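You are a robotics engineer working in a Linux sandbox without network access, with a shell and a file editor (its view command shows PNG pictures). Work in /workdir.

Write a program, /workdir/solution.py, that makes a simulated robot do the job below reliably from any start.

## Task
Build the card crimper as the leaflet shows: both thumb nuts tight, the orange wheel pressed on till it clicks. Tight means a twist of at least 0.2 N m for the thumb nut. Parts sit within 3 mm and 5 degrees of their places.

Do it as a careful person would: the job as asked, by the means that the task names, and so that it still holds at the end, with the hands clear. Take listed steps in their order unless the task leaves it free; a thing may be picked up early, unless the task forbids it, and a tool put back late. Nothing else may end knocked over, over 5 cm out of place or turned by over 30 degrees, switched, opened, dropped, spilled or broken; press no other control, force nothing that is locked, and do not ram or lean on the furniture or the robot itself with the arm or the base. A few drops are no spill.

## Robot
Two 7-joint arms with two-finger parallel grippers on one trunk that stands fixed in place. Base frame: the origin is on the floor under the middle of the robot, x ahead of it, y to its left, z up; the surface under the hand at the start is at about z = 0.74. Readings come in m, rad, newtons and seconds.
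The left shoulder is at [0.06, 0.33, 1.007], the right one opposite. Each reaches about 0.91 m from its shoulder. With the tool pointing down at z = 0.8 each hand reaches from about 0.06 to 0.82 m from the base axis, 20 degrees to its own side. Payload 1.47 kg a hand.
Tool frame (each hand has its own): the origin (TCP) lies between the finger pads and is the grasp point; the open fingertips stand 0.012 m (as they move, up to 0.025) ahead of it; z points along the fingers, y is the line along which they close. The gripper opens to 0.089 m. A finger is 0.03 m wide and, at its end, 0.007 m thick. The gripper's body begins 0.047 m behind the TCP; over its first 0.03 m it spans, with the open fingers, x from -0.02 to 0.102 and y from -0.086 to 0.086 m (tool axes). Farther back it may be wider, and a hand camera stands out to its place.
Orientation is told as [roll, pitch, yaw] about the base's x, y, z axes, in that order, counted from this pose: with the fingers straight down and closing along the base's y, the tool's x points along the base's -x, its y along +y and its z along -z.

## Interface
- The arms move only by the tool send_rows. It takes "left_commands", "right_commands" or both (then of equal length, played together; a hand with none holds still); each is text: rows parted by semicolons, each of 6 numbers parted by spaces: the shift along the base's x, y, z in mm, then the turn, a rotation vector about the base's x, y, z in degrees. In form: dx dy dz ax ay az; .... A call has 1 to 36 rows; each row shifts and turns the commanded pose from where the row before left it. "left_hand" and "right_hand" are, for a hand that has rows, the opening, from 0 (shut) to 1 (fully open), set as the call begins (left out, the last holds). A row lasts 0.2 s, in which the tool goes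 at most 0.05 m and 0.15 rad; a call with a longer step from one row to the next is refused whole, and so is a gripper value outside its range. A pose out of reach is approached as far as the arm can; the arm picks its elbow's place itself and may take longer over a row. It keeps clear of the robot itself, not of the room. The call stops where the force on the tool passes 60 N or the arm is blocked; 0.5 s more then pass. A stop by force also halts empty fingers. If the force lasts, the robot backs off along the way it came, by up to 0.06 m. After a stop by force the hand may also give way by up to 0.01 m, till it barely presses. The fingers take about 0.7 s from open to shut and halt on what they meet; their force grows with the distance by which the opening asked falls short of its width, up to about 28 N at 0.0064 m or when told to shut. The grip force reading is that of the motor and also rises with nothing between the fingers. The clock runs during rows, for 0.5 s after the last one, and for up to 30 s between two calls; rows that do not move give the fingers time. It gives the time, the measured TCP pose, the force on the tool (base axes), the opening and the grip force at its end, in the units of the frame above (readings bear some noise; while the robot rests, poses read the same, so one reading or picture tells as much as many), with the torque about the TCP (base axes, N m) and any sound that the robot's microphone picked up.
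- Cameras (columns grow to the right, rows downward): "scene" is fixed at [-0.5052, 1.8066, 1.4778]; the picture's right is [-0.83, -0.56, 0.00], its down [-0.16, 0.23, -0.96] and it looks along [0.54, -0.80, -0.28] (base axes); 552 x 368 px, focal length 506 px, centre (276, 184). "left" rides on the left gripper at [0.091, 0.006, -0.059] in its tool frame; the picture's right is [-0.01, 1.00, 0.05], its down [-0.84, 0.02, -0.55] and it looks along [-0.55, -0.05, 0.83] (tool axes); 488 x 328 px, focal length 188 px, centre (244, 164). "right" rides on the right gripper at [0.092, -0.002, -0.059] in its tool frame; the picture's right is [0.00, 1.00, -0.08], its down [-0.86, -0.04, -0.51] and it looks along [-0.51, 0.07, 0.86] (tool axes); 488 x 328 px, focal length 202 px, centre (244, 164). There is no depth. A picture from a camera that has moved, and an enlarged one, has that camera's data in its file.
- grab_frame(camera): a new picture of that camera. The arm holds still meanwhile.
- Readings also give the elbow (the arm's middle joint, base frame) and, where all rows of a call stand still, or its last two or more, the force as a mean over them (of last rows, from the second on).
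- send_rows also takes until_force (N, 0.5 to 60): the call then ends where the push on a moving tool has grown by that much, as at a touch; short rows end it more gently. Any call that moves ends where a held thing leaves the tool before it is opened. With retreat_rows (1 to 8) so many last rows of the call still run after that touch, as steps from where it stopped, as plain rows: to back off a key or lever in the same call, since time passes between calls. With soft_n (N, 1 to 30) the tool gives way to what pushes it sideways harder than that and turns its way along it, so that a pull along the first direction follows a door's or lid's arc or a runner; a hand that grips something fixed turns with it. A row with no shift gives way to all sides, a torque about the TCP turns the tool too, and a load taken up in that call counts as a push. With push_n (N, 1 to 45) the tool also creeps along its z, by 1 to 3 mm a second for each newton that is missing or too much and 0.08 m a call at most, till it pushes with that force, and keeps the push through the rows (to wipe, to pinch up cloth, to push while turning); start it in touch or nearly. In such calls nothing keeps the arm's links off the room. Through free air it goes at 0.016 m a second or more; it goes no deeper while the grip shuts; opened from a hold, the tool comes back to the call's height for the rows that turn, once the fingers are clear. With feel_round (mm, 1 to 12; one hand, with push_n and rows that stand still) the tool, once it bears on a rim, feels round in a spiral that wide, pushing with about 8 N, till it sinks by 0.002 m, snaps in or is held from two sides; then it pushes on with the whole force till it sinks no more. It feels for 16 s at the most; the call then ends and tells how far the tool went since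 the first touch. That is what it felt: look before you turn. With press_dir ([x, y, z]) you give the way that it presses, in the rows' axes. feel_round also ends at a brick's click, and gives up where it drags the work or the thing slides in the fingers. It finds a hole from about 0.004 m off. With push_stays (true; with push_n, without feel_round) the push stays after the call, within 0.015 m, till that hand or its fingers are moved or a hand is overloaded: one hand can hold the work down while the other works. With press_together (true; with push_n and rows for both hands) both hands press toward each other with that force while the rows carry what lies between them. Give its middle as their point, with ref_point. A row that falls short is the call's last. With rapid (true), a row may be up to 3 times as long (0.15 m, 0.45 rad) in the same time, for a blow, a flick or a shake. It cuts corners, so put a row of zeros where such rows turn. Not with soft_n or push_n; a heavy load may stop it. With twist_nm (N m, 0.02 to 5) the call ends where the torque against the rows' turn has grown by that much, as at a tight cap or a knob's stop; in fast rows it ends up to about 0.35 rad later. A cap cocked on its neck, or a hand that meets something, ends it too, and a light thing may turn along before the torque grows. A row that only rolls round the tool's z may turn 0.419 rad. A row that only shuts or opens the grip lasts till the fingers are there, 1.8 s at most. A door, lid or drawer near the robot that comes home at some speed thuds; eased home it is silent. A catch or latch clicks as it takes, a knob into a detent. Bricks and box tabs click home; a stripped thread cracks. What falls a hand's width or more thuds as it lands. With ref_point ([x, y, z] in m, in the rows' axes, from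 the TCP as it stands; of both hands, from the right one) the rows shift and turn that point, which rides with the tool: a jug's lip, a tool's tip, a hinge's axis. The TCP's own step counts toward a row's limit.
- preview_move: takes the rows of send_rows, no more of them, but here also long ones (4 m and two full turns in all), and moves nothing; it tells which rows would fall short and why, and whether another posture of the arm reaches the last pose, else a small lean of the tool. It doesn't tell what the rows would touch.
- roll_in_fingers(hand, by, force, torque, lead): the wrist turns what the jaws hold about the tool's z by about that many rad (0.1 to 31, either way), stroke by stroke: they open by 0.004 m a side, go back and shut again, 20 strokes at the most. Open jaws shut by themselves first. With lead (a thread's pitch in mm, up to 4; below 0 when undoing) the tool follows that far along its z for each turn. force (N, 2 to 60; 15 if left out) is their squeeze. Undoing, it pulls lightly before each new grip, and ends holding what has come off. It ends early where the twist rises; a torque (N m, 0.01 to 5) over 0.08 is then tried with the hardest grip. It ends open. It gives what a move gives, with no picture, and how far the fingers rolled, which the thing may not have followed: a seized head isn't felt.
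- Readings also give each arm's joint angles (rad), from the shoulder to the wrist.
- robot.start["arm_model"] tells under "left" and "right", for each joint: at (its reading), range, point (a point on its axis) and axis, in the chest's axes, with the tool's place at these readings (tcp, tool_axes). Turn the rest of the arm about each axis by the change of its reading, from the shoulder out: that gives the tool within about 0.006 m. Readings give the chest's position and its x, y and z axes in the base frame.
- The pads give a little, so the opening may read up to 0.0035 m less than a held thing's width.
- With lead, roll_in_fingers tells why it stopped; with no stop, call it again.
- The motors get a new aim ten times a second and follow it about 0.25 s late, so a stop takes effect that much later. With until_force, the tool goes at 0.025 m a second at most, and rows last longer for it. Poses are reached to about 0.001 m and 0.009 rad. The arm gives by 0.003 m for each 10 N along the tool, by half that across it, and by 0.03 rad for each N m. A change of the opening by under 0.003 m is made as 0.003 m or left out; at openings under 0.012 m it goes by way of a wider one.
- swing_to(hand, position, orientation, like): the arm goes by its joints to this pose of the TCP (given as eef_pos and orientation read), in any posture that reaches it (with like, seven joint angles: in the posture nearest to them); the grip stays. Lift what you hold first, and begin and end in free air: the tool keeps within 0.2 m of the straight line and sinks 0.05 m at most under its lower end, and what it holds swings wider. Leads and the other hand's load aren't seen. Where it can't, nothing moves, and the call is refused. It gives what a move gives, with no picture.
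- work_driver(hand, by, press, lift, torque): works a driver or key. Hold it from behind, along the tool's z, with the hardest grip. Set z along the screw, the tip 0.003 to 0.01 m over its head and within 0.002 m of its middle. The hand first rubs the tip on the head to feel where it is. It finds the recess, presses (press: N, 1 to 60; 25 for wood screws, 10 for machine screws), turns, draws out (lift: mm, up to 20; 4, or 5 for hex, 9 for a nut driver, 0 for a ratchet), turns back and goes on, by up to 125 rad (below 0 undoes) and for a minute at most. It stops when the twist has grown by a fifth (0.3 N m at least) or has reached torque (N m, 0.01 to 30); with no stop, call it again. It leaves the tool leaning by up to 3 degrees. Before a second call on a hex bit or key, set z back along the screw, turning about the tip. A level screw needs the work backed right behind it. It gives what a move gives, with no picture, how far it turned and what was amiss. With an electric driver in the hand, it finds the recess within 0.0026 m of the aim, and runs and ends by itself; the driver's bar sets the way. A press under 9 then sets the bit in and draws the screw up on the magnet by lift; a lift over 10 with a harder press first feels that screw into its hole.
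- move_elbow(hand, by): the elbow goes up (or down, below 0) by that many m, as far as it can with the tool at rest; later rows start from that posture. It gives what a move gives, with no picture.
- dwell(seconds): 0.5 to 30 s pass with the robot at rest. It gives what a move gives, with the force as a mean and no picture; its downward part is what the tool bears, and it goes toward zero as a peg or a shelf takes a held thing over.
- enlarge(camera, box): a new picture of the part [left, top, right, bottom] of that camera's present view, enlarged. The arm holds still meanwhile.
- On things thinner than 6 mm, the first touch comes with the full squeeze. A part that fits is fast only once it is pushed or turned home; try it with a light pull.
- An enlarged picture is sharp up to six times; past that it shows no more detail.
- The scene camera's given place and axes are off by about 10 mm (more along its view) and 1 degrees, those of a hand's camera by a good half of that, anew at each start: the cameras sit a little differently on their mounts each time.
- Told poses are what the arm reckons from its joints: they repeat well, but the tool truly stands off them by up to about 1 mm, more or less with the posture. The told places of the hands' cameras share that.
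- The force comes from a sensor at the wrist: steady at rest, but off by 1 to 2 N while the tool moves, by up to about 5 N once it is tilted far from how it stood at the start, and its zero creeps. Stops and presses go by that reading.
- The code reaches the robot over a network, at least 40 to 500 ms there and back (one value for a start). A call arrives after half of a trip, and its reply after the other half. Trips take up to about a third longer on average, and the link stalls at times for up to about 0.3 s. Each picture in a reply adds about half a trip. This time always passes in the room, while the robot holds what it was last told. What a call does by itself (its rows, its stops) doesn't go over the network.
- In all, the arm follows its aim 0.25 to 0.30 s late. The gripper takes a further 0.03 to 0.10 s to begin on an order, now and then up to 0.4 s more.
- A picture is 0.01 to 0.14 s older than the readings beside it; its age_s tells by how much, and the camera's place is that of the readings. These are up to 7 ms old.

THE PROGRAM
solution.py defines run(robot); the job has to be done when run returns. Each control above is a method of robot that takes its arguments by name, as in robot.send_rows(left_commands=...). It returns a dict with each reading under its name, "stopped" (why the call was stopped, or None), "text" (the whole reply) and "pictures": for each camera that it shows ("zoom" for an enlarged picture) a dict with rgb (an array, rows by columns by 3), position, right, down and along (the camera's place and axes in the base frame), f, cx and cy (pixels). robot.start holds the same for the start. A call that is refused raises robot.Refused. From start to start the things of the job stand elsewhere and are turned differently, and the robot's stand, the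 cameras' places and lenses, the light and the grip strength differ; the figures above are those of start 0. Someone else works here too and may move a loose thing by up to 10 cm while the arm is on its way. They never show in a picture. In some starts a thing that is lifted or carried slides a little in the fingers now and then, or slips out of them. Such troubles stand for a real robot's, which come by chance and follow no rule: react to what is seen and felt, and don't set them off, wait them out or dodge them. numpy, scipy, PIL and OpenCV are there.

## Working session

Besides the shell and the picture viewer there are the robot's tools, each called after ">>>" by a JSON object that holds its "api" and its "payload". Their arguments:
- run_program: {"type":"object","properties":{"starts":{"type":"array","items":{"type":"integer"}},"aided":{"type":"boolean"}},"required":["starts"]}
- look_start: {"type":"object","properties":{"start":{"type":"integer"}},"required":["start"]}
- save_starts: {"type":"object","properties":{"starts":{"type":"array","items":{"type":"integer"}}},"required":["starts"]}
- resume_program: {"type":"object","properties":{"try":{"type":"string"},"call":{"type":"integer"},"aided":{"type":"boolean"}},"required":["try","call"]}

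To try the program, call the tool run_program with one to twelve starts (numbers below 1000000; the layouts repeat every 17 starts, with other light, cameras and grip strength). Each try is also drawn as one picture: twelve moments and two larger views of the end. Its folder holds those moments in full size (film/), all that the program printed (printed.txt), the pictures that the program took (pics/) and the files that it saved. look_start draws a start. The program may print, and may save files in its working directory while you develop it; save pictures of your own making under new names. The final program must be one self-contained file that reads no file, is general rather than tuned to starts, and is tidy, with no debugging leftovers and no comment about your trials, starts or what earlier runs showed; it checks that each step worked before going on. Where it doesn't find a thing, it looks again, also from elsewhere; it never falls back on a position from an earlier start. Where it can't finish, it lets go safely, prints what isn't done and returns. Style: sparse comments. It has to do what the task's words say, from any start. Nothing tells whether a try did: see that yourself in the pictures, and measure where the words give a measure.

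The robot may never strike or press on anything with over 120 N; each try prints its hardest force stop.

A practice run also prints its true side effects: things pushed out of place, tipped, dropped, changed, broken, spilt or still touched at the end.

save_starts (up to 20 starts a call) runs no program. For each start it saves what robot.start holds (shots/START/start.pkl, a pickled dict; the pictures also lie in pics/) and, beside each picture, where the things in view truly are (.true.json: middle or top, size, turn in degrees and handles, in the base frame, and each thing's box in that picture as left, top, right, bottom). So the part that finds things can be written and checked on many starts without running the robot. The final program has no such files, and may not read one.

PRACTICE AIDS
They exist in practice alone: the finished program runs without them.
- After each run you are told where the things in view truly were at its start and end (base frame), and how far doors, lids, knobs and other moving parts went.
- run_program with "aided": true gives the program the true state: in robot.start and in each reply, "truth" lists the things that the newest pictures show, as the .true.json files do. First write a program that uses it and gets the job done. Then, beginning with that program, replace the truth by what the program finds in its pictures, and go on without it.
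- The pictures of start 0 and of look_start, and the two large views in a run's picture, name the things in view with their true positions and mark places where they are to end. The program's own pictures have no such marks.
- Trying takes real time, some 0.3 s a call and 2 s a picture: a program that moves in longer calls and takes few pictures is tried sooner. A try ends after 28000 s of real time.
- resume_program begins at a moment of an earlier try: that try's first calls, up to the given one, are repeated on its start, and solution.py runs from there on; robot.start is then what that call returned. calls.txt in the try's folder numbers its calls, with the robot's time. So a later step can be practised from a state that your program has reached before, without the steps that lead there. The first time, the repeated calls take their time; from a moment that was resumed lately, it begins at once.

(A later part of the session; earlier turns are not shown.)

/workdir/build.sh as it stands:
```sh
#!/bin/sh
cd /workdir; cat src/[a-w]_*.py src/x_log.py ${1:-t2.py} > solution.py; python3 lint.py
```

```bash
cd /workdir && cat src/e_arm.py src/b_parts.py; cat dev.py pv.py; cat src/x_log.py; ls runs/032_start250 runs/032_start250/film; ls runs/032_start250/pics | tail -10
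```

```text
# ---------------------------------------------------------------- arms

DOWN = np.diag([-1.0, 1.0, -1.0, 1.0])
OPEN = 88.9


def upright_tool(position, yaw):
    return shift(*position) @ turn(yaw * Z) @ DOWN


def glide(start, goal, stride, swing=8.0, eased=False):
    """Poses on the straight way from start to goal, one for each row."""
    way = between(start, goal)
    count = int(max(norm(way[:3]) / stride, norm(way[3:]) / swing)) + 1
    pace = np.r_[0.3, 0.65, np.ones(count - 1), 0.65, 0.3] if eased and count > 1 else np.ones(count)
    return [nudged(start, t * way) for t in np.cumsum(pace) / pace.sum()]


class Arm:
    def __init__(self, robot, side, readings):
        self.robot, self.side, self.readings = robot, side, readings
        self.sign = 1 if side == 'left' else -1
        model = robot.start['arm_model'][side]
        chest = shift(*np.array(readings['chest position']) * 1000)
        self.points, self.axes = apply(chest, np.array(model['point']) * 1000), unit(np.array(model['axis']))
        self.zero, self.limits = np.array(model['at']), np.array(model['range'])
        self.tcp = chest @ frame(np.array(model['tcp']) * 1000, model['tool_axes'][2], model['tool_axes'][1])
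        self.offset = np.eye(4)
        self.aim = self.pose
        self.told_mount = inv(self.pose) @ camera_pose(robot.start['pictures'][side])
        self.mount, self.hues = self.told_mount, []
        self.load, self.width, self.heard, self.parked = None, 0.0, '', False

    def read(self, name):
        return np.array(self.readings[f'{self.side}_{name}'], float)

    @property
    def pose(self):
        T = shift(*self.read('eef_pos') * 1000)
        T[:3, :3] = Rotation.from_euler('xyz', self.read('orientation')).as_matrix()
        return self.offset @ T @ DOWN

    @property
    def gap(self):
        return float(self.read('finger_gap')) * 1000

    @property
    def joints(self):
        return self.read('joint angles')

    def bodies(self, tool):
        """The gripper and what it holds, at this pose."""
        return gripper(tool, self.gap) + ([(self.load.shape, tool @ self.load.pose)] if self.load else [])

    def bottom(self, tool):
        return corners(self.bodies(tool))[:, 2].min()

    def call(self, control, **arguments):
        try:
            reply = getattr(self.robot, control)(**arguments)
        except self.robot.Refused as refusal:
            raise Refused(f'the {self.side} arm refused {control}: {refusal}')
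        self.readings.update(reply)
        self.heard += reply.get('heard') or ''
        if self.load and (self.gap < self.width - 6 or 'held thing left' in (reply['stopped'] or '')):
            self.aim = self.pose
            self.load.pose, kind, self.load = self.pose @ self.load.pose, self.load.kind, None
            raise Lost(f'the {kind} slipped out of the fingers')
        return reply

    def heard_click(self):
        return 'snap' in self.heard or 'click' in self.heard

    def chain(self, joints):
        T, points, axes = np.eye(4), [], []
        for point, axis, change in zip(self.points, self.axes, np.degrees(joints - self.zero)):
            points.append(apply(T, point))
            axes.append(T[:3, :3] @ axis)
            hinge = turn(axis * change)
            hinge[:3, 3] = point - hinge[:3, :3] @ point
            T = T @ hinge
        return T @ self.tcp, np.array(points), np.array(axes)

    def posture(self, goal):
        """Joint angles that reach the goal with the elbow up and with room at every joint, or None."""
        wrist = apply(goal, (0, 0, -240)) - self.points[0]
        if not 200 < norm(wrist) < 730:
            return None
        joints = np.array([-self.sign * np.radians(heading(wrist)), 0.2, 0, 1.7, 0, 1.25, 0])
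        joints[6] = np.radians(self.sign * rotvec(goal @ inv(self.chain(joints)[0]))[2])
        for _ in range(12):
            tool, points, axes = self.chain(joints)
            miss = between(tool, goal)
            if norm(miss) < 0.5:
                joints[6] = np.radians(wrap(np.degrees(joints[6])))
                free = np.all((joints > self.limits[:, 0] + 0.2) & (joints < self.limits[:, 1] - 0.2))
                return joints if free and joints[3] > 0.65 and joints[5] > 0.15 else None
            J = np.c_[np.cross(axes, tool[:3, 3] - points) / 300, axes].T * [1, 1, 0, 1, 1, 1, 1]
            step = J.T @ np.linalg.solve(J @ J.T + 1e-3 * np.eye(6), miss * np.repeat([1 / 300, np.pi / 180], 3))
            joints = joints + step / max(1.0, norm(step) / 0.8)
        return None

    def can_follow(self, poses):
        postures = [None if pose is None else self.posture(pose) for pose in poses]
        return all(p is not None for p in postures) and abs(np.diff(postures, axis=0)).max() < 1.5

    def outward(self, point):
        return unit((point - self.points[0]) * [1, 1, 0])

    def strain(self, tool):
        """How awkward a pose is: leaning, or with the camera turned toward the shoulder."""
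        return lean(tool) + angle(tool[:3, 0], self.outward(tool[:3, 3])) / 30

    def send(self, poses, gap=None, rest=0, **options):
        """Plays the poses as rows. Returns why they were stopped, or None."""
        poses = list(poses)
        poses += [poses[-1] if poses else self.aim] * rest
        if gap is not None:
            options[f'{self.side}_hand'] = float(np.clip(gap / OPEN, 0, 1))
        for first in range(0, len(poses), 36):
            rows, aims = [], [self.aim]
            for pose in poses[first:first + 36]:
                rows.append(np.round(between(aims[-1], pose), 1) + 0.0)
                aims.append(nudged(aims[-1], rows[-1]))
            self.aim = aims[-1]
            text = '; '.join(' '.join(f'{v:.1f}' for v in row) for row in rows)
            reply = self.call('send_rows', **{f'{self.side}_commands': text}, **options)
            stopped = reply['stopped'] or ('out of reach' if 'out of reach' in reply['text'] else None)
            if stopped:
                self.aim = self.pose
                touch = re.search(r"row (\d+).*on the row's line", stopped)
                if touch:
                    end, way = aims[int(touch[1])], unit(np.sum(rows[:int(touch[1])][-3:], axis=0)[:3])
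                    self.aim = shift(*way * (between(end, self.pose)[:3] @ way)) @ end
                return stopped
        return None

    def move(self, goal, stride=30.0, rest=0, gap=None):
        """A straight move through free air."""
        stopped = self.send(glide(self.aim, goal, stride, eased=True), gap, rest)
        if stopped and norm(between(self.pose, goal)) > 5:
            raise Failed(f'the {self.side} arm did not arrive: {stopped}')

    def unwind(self, goal):
        """Rolls the hand back to a pose, the way round that its last joint allows."""
        half = self.chain((self.joints + self.posture(goal)) / 2)[0]
        half = goal @ turn(rotvec(inv(goal) @ half) * Z)
        if self.send(glide(self.aim, half, 4) + glide(half, goal, 4)):
            raise Failed(f'the {self.side} hand did not roll back')

    def swing(self, goal, joints):
        """A long move, made by the joints so that the elbow stays up."""
        position, orientation = (goal - self.offset)[:3, 3] / 1000, Rotation.from_matrix((goal @ DOWN)[:3, :3])
        reply = self.call('swing_to', hand=self.side, position=position.tolist(),
                          orientation=orientation.as_euler('xyz').tolist(), like=joints.tolist())
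        self.aim = self.pose
        if norm(between(self.pose, goal)) > 8:
            raise Failed(f'the {self.side} arm did not arrive: {reply["stopped"]}')

    def vantage(self, target, yaw, distance, lowest, slant=28.0):
        """A reachable pose from which the camera sees the target, leaning toward the shoulder if need be."""
        sight = self.mount[:3, 3] + distance * (turn(-slant * Y)[:3, 2])
        for lean, spin in itertools.product(range(0, 50, 6), (0, 15, -15, 30, -30)):
            leaning = turn(lean * np.cross(self.outward(target), Z))
            pose = shift(*target) @ leaning @ turn((yaw + spin) * Z) @ DOWN @ shift(*-sight)
            pose[2, 3] = max(pose[2, 3], lowest)
            if self.posture(pose) is not None:
                return pose
        raise Failed('no place to look from')

    def grip(self, gap, rest=4):
        return self.send([], gap, rest)

    def relax(self):
        """Takes the load off a hand that presses on something."""
        force = self.read('contact_force')
        if norm(force) > 7:
            self.send([shift(*force * 0.15) @ self.aim])

    def feel_round(self):
        self.send([], rest=1, push_n=5, feel_round=4, press_dir=[0, 0, -1])
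        self.aim = self.pose

    def roll(self, radians, lead, torque):
        """Rolls a nut in the fingers. Tells whether the torque was reached."""
        reply = self.call('roll_in_fingers', hand=self.side, by=radians, lead=lead, torque=torque)
        self.aim = self.pose
        return 'rose to the torque' in (reply['stopped'] or '')

    def look(self, points, limit=4.0):
        """A picture, enlarged round these points."""
        full = self.robot.start['pictures'][self.side]
        size = np.array(full['rgb'].shape[1::-1], float)
        local = apply(inv(self.pose @ self.mount), points)
        pixels = np.clip(local[:, :2] / np.maximum(local[:, 2:], 1) * full['f'] + [full['cx'], full['cy']], 0, size)
        extent = np.ceil(size * np.clip(((np.ptp(pixels, axis=0) + 12) / size).max(), 1 / limit, 0.94))
        corner = np.clip(np.round((pixels.min(0) + pixels.max(0) - extent) / 2), 0, size - extent)
        reply = self.robot.enlarge(camera=self.side, box=[int(v) for v in (*corner, *corner + extent)])
        return View(reply['pictures']['zoom'], self)


# ---------------------------------------------------------------- the kit, at its middle size
# The crimper's x runs along the rollers toward the wheel, its y toward the rods, its z up from the table.

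SIDES = (-1, 1)
PINS = [(55 * a, -22, 28) for a in SIDES] + [(30 * a, 53 * b, 24) for a in SIDES for b in SIDES]


def axle(radius, start, end):
    return lathe([(radius, start), (radius, end)], along_x=True)


def prong(side):
    return np.vstack([box(8, (6.4 * side, 32 * side), (0, 81)), box(8, (8.4 * side, 32 * side), (1, 84))])


ROLLER = [axle(13.5, -43, 43), axle(7.9, -46.2, 46.2), axle(5.95, -66, 66)]
PIECES = {
    'base': [box(79.1, 74.1, (0.5, 11.7))]
            + [lathe([(2.85, 12), (2.85, 117), (2.05, 118)], 55 * a, 22) for a in SIDES]
            + [lathe([(2.85, 12), (2.85, top - 2.5), (1.6, top)], x, y, 16) for x, y, top in PINS],
    'cheek': [box(8, 6.4, (0, 22)), prong(-1), prong(1)],
    'drive roller': ROLLER + [axle(3.95, 0, 82)],
    'red roller': ROLLER,
    'block': [box(8.45, 6, (0, 23.5))] + [box((8.45 * a, 11.25 * a), 9.9, (3.3, 23.5)) for a in SIDES],
    'feed table': [box(43.9, 15.9, (34.6, 40.3))] + [box((21 * a, 39 * a), 15.9, (0, 34.6)) for a in SIDES],
    'top bar': [box(68, 23, (0, 8))],
    'nut': [lathe([(14, 6), (14, 17)], sides=12), lathe([(8, 0), (8, 6)], sides=16)],
    'wheel': [lathe([(21, 8), (21, 22), (18, 25)], sides=16), lathe([(11, 0), (11, 8)], sides=16)],
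    'board': [box(105, 120, (0, 9))],
    'cradles': [box((51 * a, 59 * a), 15, (-21, 1)) for a in SIDES],
}
LEAFLET = Shape([np.vstack([box((8, 220), 218, 0), box((199, 220), 218, (262, 270))])], step=8.0)
PAINT = {'top bar': 'teal', 'feed table': 'purple', 'cheek': 'cream', 'red roller': 'red', 'wheel': 'orange',
         'drive roller': 'steel', 'block': 'brass', 'nut': 'black to brass', 'board': 'wood', 'base': 'teal',
         'leaflet': 'paper', 'towel': 'mint'}
# Ways to lie, the usual ones first: the turn from upright, and the yaw after which the part looks the same.
ON_SIDE, ON_END = ((90, 0, 0), 360), ((0, 90, 0), 360)
UPRIGHT, UPSIDE_DOWN, ROUND, ROUND_FLIPPED = (((a, 0, 0), period) for period in (180, 1) for a in (0, 180))
RESTS = {
    'top bar': ([((0, 0, 0), 360)], []),
    'feed table': ([UPRIGHT, ((0, 9, 0), 360), ((20, 0, 0), 360), ON_SIDE, UPSIDE_DOWN], [ON_END]),
    'cheek': ([UPRIGHT], [ON_END, ON_SIDE, UPSIDE_DOWN]),
    'red roller': ([UPRIGHT], []),
    'wheel': ([ROUND, ROUND_FLIPPED], [ON_SIDE]),
    'drive roller': ([((0, 0, 0), 360)], []),
    'block': ([UPRIGHT, ON_SIDE, ON_END, UPSIDE_DOWN], []),
    'nut': ([ROUND, ROUND_FLIPPED], [ON_SIDE]),
    'board': ([UPRIGHT], []),
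}
AXES = {'drive roller': X, 'red roller': X, 'nut': Z, 'wheel': Z}
PERCHES = {'drive roller': (0, 9, 17.5), 'red roller': (0, 9, 17.5), 'top bar': (0, 9, 21), 'board': (0,)}
HOLES = {
    'cheek': [(0, 22 * a, z, 3.25, up) for a in SIDES for z, up in ((84, 1), (0, -1))],
    'top bar': [(55 * a, 11, z, 3.2, up) for a in SIDES for z, up in ((8, 1), (0, -1))],
    'nut': [(0, 0, 17, 3.25, 1), (0, 0, 0, 3.25, -1)],
}
# The leaflet's order: each part, its place, and how deep it goes from where it first engages.
STEPS = ([('cheek', shift(55 * a, 0, 12), 106) for a in SIDES]
         + [('drive roller', shift(z=40), 62), ('red roller', shift(z=66.3), 36)]
         + [('block', shift(55 * a, 0, 72), 24) for a in SIDES]
         + [('feed table', shift(0, 53 * a, 12), 12) for a in SIDES]
         + [('top bar', shift(0, 11, 96), 22)]
         + [('nut', shift(55 * a, 22, 104), 14) for a in SIDES]
         + [('wheel', shift(66.5, 0, 40) @ turn(90 * Y), 15)])


class Thing:
    def __init__(self, kind, shape, pose, score=0.0):
        self.kind, self.shape, self.pose, self.score = kind, shape, pose, score

    def __iter__(self):
        return iter((self.shape, self.pose))

    @property
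    def middle(self):
        return apply(self.pose, self.shape.middle)


def kit_shapes(scale):
    return {kind: Shape(pieces, HOLES.get(kind, ()), scale, max(1.0, np.ptp(pieces[0], axis=0).max() / 50))
            for kind, pieces in PIECES.items()}


# ---------------------------------------------------------------- the gripper

def slab(x, y, z, corner):
    return np.vstack([box(x - corner, y, z), box(x, y, (z[0] + corner, z[1] - corner))])


FINGERTIP = [slab(15.8, (2, 7), (-39, 0), 1.4), slab(14.55, (0.05, 2), (-38, -0.4), 1.7), box(5.4, (7, 14.7), (-39, -8))]
PAD = Shape(FINGERTIP, step=1.0)
FINGER = Shape(FINGERTIP + [np.vstack([box(12, (4, 19), (-50, -38)), box(12, (6, 41), (-85, -62))])], step=3.0)
PALM = Shape([np.vstack([box(20, 48, (-77, -47)), box(38, 50, (-150, -100))]), box((-57, -30), 18, (-125, -85)),
              box((80, 112), 16, (-84, -47)), np.vstack([box((90, 100), 5, (-80, -70)), box((30, 40), 5, (-135, -120))]),
              lathe([(42, -290), (42, -150)], sides=12)], step=8.0)


def tip(gap):
    """How far the fingertips stand ahead of the TCP."""
    return np.sqrt(55 ** 2 - (gap / 2 - 9) ** 2) - 31.1


def finger_poses(gap):
    return [turn(a * Z) @ shift(0, gap / 2, tip(gap)) for a in (0, 180)]


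def gripper(tool, gap):
    return [(PALM, tool)] + [(FINGER, tool @ pose) for pose in finger_poses(gap)]


import pickle,sys,glob,json,os,time
for _f in sorted(glob.glob('/workdir/src/[a-w]_*.py')): exec(compile(open(_f).read(),_f,'exec'))
np.set_printoptions(precision=2,suppress=True,linewidth=200)
def read_pose(r,h):
    T=shift(*np.array(r[h+'_eef_pos'])*1000); T[:3,:3]=Rotation.from_euler('xyz',r[h+'_orientation']).as_matrix()@np.diag([-1.,1,-1]); return T
class FakeArm:
    def __init__(s,start,h):
        s.side=h; s.gap=88.9; s.hues=[]; s.offset=np.eye(4)
        s.told_mount=inv(read_pose(start,h))@camera_pose(start['pictures'][h]) if h!='scene' else np.eye(4)
        s.mount=s.told_mount.copy()
def draw(items,out='/tmp/m.png',cols=3,k=1.5,crop=False):
    ims={};bb={}
    for view,shape,local,screens in items:
        if id(view) not in ims: ims[id(view)]=cv2.resize((255*(view.rgb/255.)**0.75).astype(np.uint8),None,fx=k,fy=k,interpolation=cv2.INTER_CUBIC); bb[id(view)]=[]
        if shape is None: continue
        idx,px,n=outline(view,shape,local,screens)
        for p in px:
            q=(p+0.5)*k-0.5; bb[id(view)].append(q)
            cv2.circle(ims[id(view)],(int(q[0]*16),int(q[1]*16)),8,(0,255,0),-1,cv2.LINE_AA,4)
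    L=[]
    for key,i in ims.items():
        if crop and bb[key]:
            b=np.array(bb[key]); lo=np.maximum(b.min(0)-20,0).astype(int); hi=(b.max(0)+20).astype(int); i=i[lo[1]:hi[1],lo[0]:hi[0]]
        L.append(i)
    tile(L,out,cols)
def tile(L,out='/tmp/m.png',cols=3):
    h=max(i.shape[0] for i in L);w=max(i.shape[1] for i in L);cols=min(cols,len(L))
    M=np.zeros((h*((len(L)+cols-1)//cols),w*cols,3),np.uint8)
    for j,i in enumerate(L): M[(j//cols)*h:(j//cols)*h+i.shape[0],(j%cols)*w:(j%cols)*w+i.shape[1]]=i if i.ndim==3 else i[...,None]
    cv2.imwrite(out,M[...,::-1])
def load(d):
    D=pickle.load(open(sorted(glob.glob(f'/workdir/runs/{d}*/log.pkl'),key=len)[0],'rb')); st=D['start']
    arms={h:FakeArm(st,h) for h in('left','right','scene')}; V=[]
    for h,m in ((D.get('state') or {}).get('mounts') or {}).items(): arms[h].mount=m
    for e in D['log']:
        if e['name'] in('enlarge','grab_frame'):
            h=e['args']['camera']
            if e['tag'] not in('finger','over','base','drag','rich'): arms[h].offset=(D.get('state') or {}).get('offsets',{}).get(h,np.eye(4))
            if len(arms[h].hues)==0 and e['tag']!='finger': arms[h].hues=list((D.get('state') or {}).get('hues',{}).get(h,[]))
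            pass; arms[h].gap=e['read'].get(h+'_finger_gap',0)*1000
            v=View(list(e['reply']['pictures'].values())[0],arms[h]); v.tag=e['tag']; v.n=e['n']; v.truth=e['reply'].get('truth'); V.append(v)
    return D,arms,V
def gam(i,g=0.7): return (255*(i/255.)**g).astype(np.uint8)
def truth(s):
    T={}
    for d in [s]+[k for k in range(140) if k%17==s%17]:
        for f in glob.glob(f'/workdir/shots/{d}/pics/*.true.json'):
            for t in json.load(open(f))['things']:
                if 'centre' in t: T.setdefault(t['name']+str(np.round(t['centre'][:2],2)),t)
    return list(T.values())
def load2(d):
    D,arms,V=load(d); S=D['state']
    for h in S['mounts']: arms[h].mount=S['mounts'][h]
    return D,arms,V,S
KIND={'slotted cheek':'cheek','bearing block':'block','feed table':'feed table','long drive roller':'drive roller','red roller':'red roller','top bar':'top bar','thumb nut':'nut','hand wheel':'wheel','peg board':'board','roller board':'board'}
def true_things(s,shapes):
    out=[]
    for t in truth(s):
        if t['name'] in KIND:
            k=KIND[t['name']]; sh=shapes[k]; c=np.array(t['centre'])*1000
            if any(o.kind==k and norm(o.middle-c)<30 for o in out): continue
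            P=shift(*c)@turn((t['yaw']-90*('roller' in k))*Z)@shift(*-sh.middle)
            if k=='board': P[2,3]=t['foot_top_z'][0]*1000
            o=Thing(k,sh,P); o.tilt=t.get('tilt',0) if 'roller' not in k else 0; out.append(o)
    return out
RUNS=[f'017_start{s}' for s in (0,1,3,5,7,9,10,12,14,16)]
def bench(S):
    b=Builder.__new__(Builder); b.base,b.origin,b.table,b.scale,b.built=S['base'],S['origin'],S['table'],S['scale'],S.get('built',[]); b.shapes=kit_shapes(b.scale)
    b.loose=[Thing(k,b.shapes[k],p,s) for k,p,s in S['loose']]; b.misses=[]; b.bad_holds=[]; b.phantoms=[]; b.clutter=[Thing('leaflet',LEAFLET,p) for p in S.get('clutter',[])]+[Thing('cradles',b.shapes['cradles'],p) for p in S.get('cradles',[])]; b.cloths=[Thing('towel',Shape([p],step=6.),np.eye(4)) for p in S.get('cloths',[])]; b.busy=None; return b
def with_arms(b,D):
    class R: start=D['start']
    r=dict(D['start']); b.left,b.right=b.arms=Arm(R,'left',r),Arm(R,'right',r)
    for a in b.arms: a.mount=D['state']['mounts'][a.side]
    return b
ALL=[f'024_start{s}' for s in range(204,216)]+['017_start12','020_start13','017_start14','017_start16']
# usage: pv.py RUN from to [cols]  -> tiles of the program's own pictures, by index from the end if negative
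exec(open('/workdir/dev.py').read())
F=sorted(glob.glob(f'/workdir/runs/{sys.argv[1]}/pics/*_zoom.png'))[int(sys.argv[2]):int(sys.argv[3]) or None]; L=[]
for f in F:
    j=json.load(open(f[:-3]+'json')); print(f[-12:-9],np.array(j['position'])*1000,j['along'],j['f'])
    L.append(gam(cv2.imread(f)[...,::-1]))
tile(L,cols=int(sys.argv[4]) if len(sys.argv)>4 else 3)
import pickle, time, sys, builtins, traceback
np.set_printoptions(precision=2, suppress=True, linewidth=200)
_out=open('log.txt','w')
def print(*a):
    builtins.print(*[round(float(x),2) if isinstance(x,(float,np.floating)) else x for x in a],file=_out,flush=True)
class Logged:
    def __init__(s, robot, verbose=False):
        s.r=robot; s.start=robot.start; s.Refused=robot.Refused; s.n=0; s.log=[]; s.tag=''; s.last=dict(robot.start); s.verbose=verbose; s.state=None; s.states={}; s.limit=1e9
    def __getattr__(s, name):
        def f(**a):
            if s.n>s.limit: raise RuntimeError('dev call limit')
            try: r=getattr(s.r,name)(**a); s.n+=1
            except s.r.Refused as e: print('   REFUSAL',name,str(e)[:200]); raise
            s.last.update({k:v for k,v in r.items() if k!='pictures'})
            s.log.append(dict(n=s.n,name=name,args=a,tag=s.tag,reply=r,read={k:v for k,v in s.last.items() if k not in('pictures','text','arm_model')}))
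            extra=[l.replace('the force on the tool changed by as much as was asked','TOUCH').replace("; the commanded pose now lies on the row's line, as far along as the tool got",'').replace('; the commanded pose is now the measured one','').replace(' (the readings are from after the stop)','') for l in r['text'].split('\n') if not l.startswith(('left_','right_','chest','t:','taken','stops so far','truth')) and 'joints allow' not in l and 'times; it has' not in l]
            if s.verbose and name not in('enlarge','grab_frame'):
                h='left' if ('left_commands' in a or a.get('hand')=='left') else 'right'; g=lambda k:np.array(r[h+'_'+k])
                extra.insert(0,f"{(g('eef_pos')*1000).round(1)} {np.degrees(g('orientation')).round(1)} F{g('contact_force')} M{g('moment')} gap {g('finger_gap')*1000:.1f}")
            if extra: print(f'   [{s.n}]',' | '.join(extra)[:500])
            return r
        return f
    def save(s): pickle.dump(dict(start=s.start,log=s.log,state=s.state,states=s.states),open('log.pkl','wb'))
runs/032_start250:
calls.txt
film
film.png
log.pkl
log.txt
pics
printed.txt
solution.py

runs/032_start250/film:
00_0s.png
01_25s.png
02_62s.png
03_88s.png
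04_133s.png
05_169s.png
06_264s.png
07_343s.png
08_482s.png
09_595s.png
10_786s.png
11_833s.png
379_zoom.json
379_zoom.png
382_zoom.json
382_zoom.png
385_zoom.json
385_zoom.png
388_zoom.json
388_zoom.png
391_zoom.json
391_zoom.png
```

```bash
cd /workdir && export OMP_NUM_THREADS=1 OPENBLAS_NUM_THREADS=1 && python pv.py 032_start250 -2 0 2; cat plans.py; cat mk.py
```

```text
388 [ 708.7 -115.7  950.8] [0.5749, -0.2118, -0.7903] 731.5
391 [832.5 -85.7 982.3] [-0.0036, -0.318, -0.9481] 731.5
# offline coverage of the planner: rests of a kind, followed through detours.  plans.py RUNS KINDS TRIALS [clear]  |  plans.py RUNS (as they lie)
exec(open('/workdir/dev.py').read())
import builtins
shoved=[]
def print(*a):
    if a[0]=='  shove': shoved.append(a[3]); raise Lost('shove')
def chain_plan(b,thing,place):
    steps=[]; got=[]
    b.pick=lambda p:(got.append(p),b.misses.append(0))
    def set_down(arm,P,gap):
        ax=np.vstack([P[:3,:3].T,-P[:3,:3].T]); up=ax[ax[:,2].argmax()]; T=angle(P[:3,2],Z)
        P=nudged(P@shift(*thing.shape.middle),np.r_[0,0,0,unit(np.cross(up,Z))*angle(up,Z)])@shift(*-thing.shape.middle)
        thing.pose=shift(z=b.table-apply(P,thing.shape.corners)[:,2].min())@P; g=got[-1].grasp
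        steps.append(f'{g.name[1]:.0f}/{g.name[2]}>T{T:.0f}')
    b.set_down=set_down; b.lower_to_table=lambda *a:steps.append('draw')
    for a in b.arms:
        def move(goal,*r,a=a): thing.pose=goal@inv(a.aim)@thing.pose
        a.move=move
    for k in range(6):
        goals=[b.base@place@t for t in SYMMETRIES[thing.kind]]
        p=b.plan(thing,goals,[b.right],66) if thing.kind=='wheel' else b.plan(thing,goals,b.arms,30)
        if p: return steps+['ok']
        try: b.make_handy(thing)
        except Lost: thing.pose=shift(*shoved[-1])@thing.pose; steps.append('shove')
        except Failed: return steps+['STUCK']
    return steps+['LOOP']
def setup(S,D):
    b=with_arms(bench(S),D); kind,place,_=STEPS[len(b.built)]; place=shift(*place[:3,3]*(b.scale-1))@place
    if kind=='wheel': b.base=shift(*b.base[:3,3])@turn(-80*Z)
    return b,kind,place
if __name__=='__main__':
  for run in sys.argv[1].split(','):
    D=pickle.load(open(f'/workdir/runs/{run}/log.pkl','rb')); D['log']=None; rng=np.random.default_rng(int(run[-3:]))
    if len(sys.argv)==2:
        out=[]
        for S in D['states'].values():
            if len(S['built'])<12:
                b,kind,place=setup(S,D)
                for thing in b.stock(kind)[:1]: out.append(' '.join(chain_plan(b,thing,place)))
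        builtins.print(run,' | '.join(out),flush=True); continue
    for kind in sys.argv[2].split(','):
        S=[S for S in D['states'].values() if len(S['built'])<12 and STEPS[len(S['built'])][0]==kind][-1]
        for vec,_ in sum(RESTS[kind],[]):
            res=[];t0=time.time()
            for trial in range(int(sys.argv[3])):
                b,kind,place=setup(S,D); thing=b.stock(kind)[0]
                while True:
                    P=turn(rng.uniform(0,360)*Z)@turn(vec); thing.pose=shift(rng.uniform(280,820),b.origin[1]+rng.uniform(-400,400),b.table+9.3*b.scale*rng.integers(2)-apply(P,thing.shape.corners)[:,2].min())@P
                    boards=b.stock('board'); rest=[o for o in b.obstacles(thing) if o not in boards]+b.cloths
                    up=corners([thing])[:,2].min()>b.table+4
                    if up and not any(o.shape.distance(apply(inv(o.pose),np.r_[thing.middle[:2],b.table+4]))<0 for o in boards): continue
                    c=clearance([thing],rest+([] if up else boards))
                    if 0.3<c<(float(sys.argv[4]) if len(sys.argv)>4 else 99): break
                m=thing.middle[:2].round().astype(int); c=chain_plan(b,thing,place); res.append((str(m) if c[-1]!='ok' else '')+' '.join(c))
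            builtins.print(kind,vec,' | '.join(res),f'({time.time()-t0:.0f}s)',flush=True)
#!/usr/bin/env python3
# usage: mk.py [RUN CALL] [NAME=VALUE ...]   builds the dev solution.py
import sys,pickle,base64,zlib,os,numpy as np
a=[x for x in sys.argv[1:] if '=' not in x]; o=[x for x in sys.argv[1:] if '=' in x]
if a:
    D=pickle.load(open(f'/workdir/runs/{a[0]}/log.pkl','rb')); st=dict(D['start'])
    st['pictures']={k:dict(v,rgb=np.zeros_like(v['rgb'])) for k,v in st['pictures'].items()}
    o.append('RESUME=%r'%base64.b64encode(zlib.compress(pickle.dumps((st,D['states'][int(a[1])])))))
o=[open(x[4:]).read() if x.startswith('EXP=') else x for x in o]
open('/tmp/tail.py','w').write(open('/workdir/t5.py').read().replace('#OPTS','\n'.join(o)))
os.system('/workdir/build.sh /tmp/tail.py | grep -v -e decompress -e b64decode')
```

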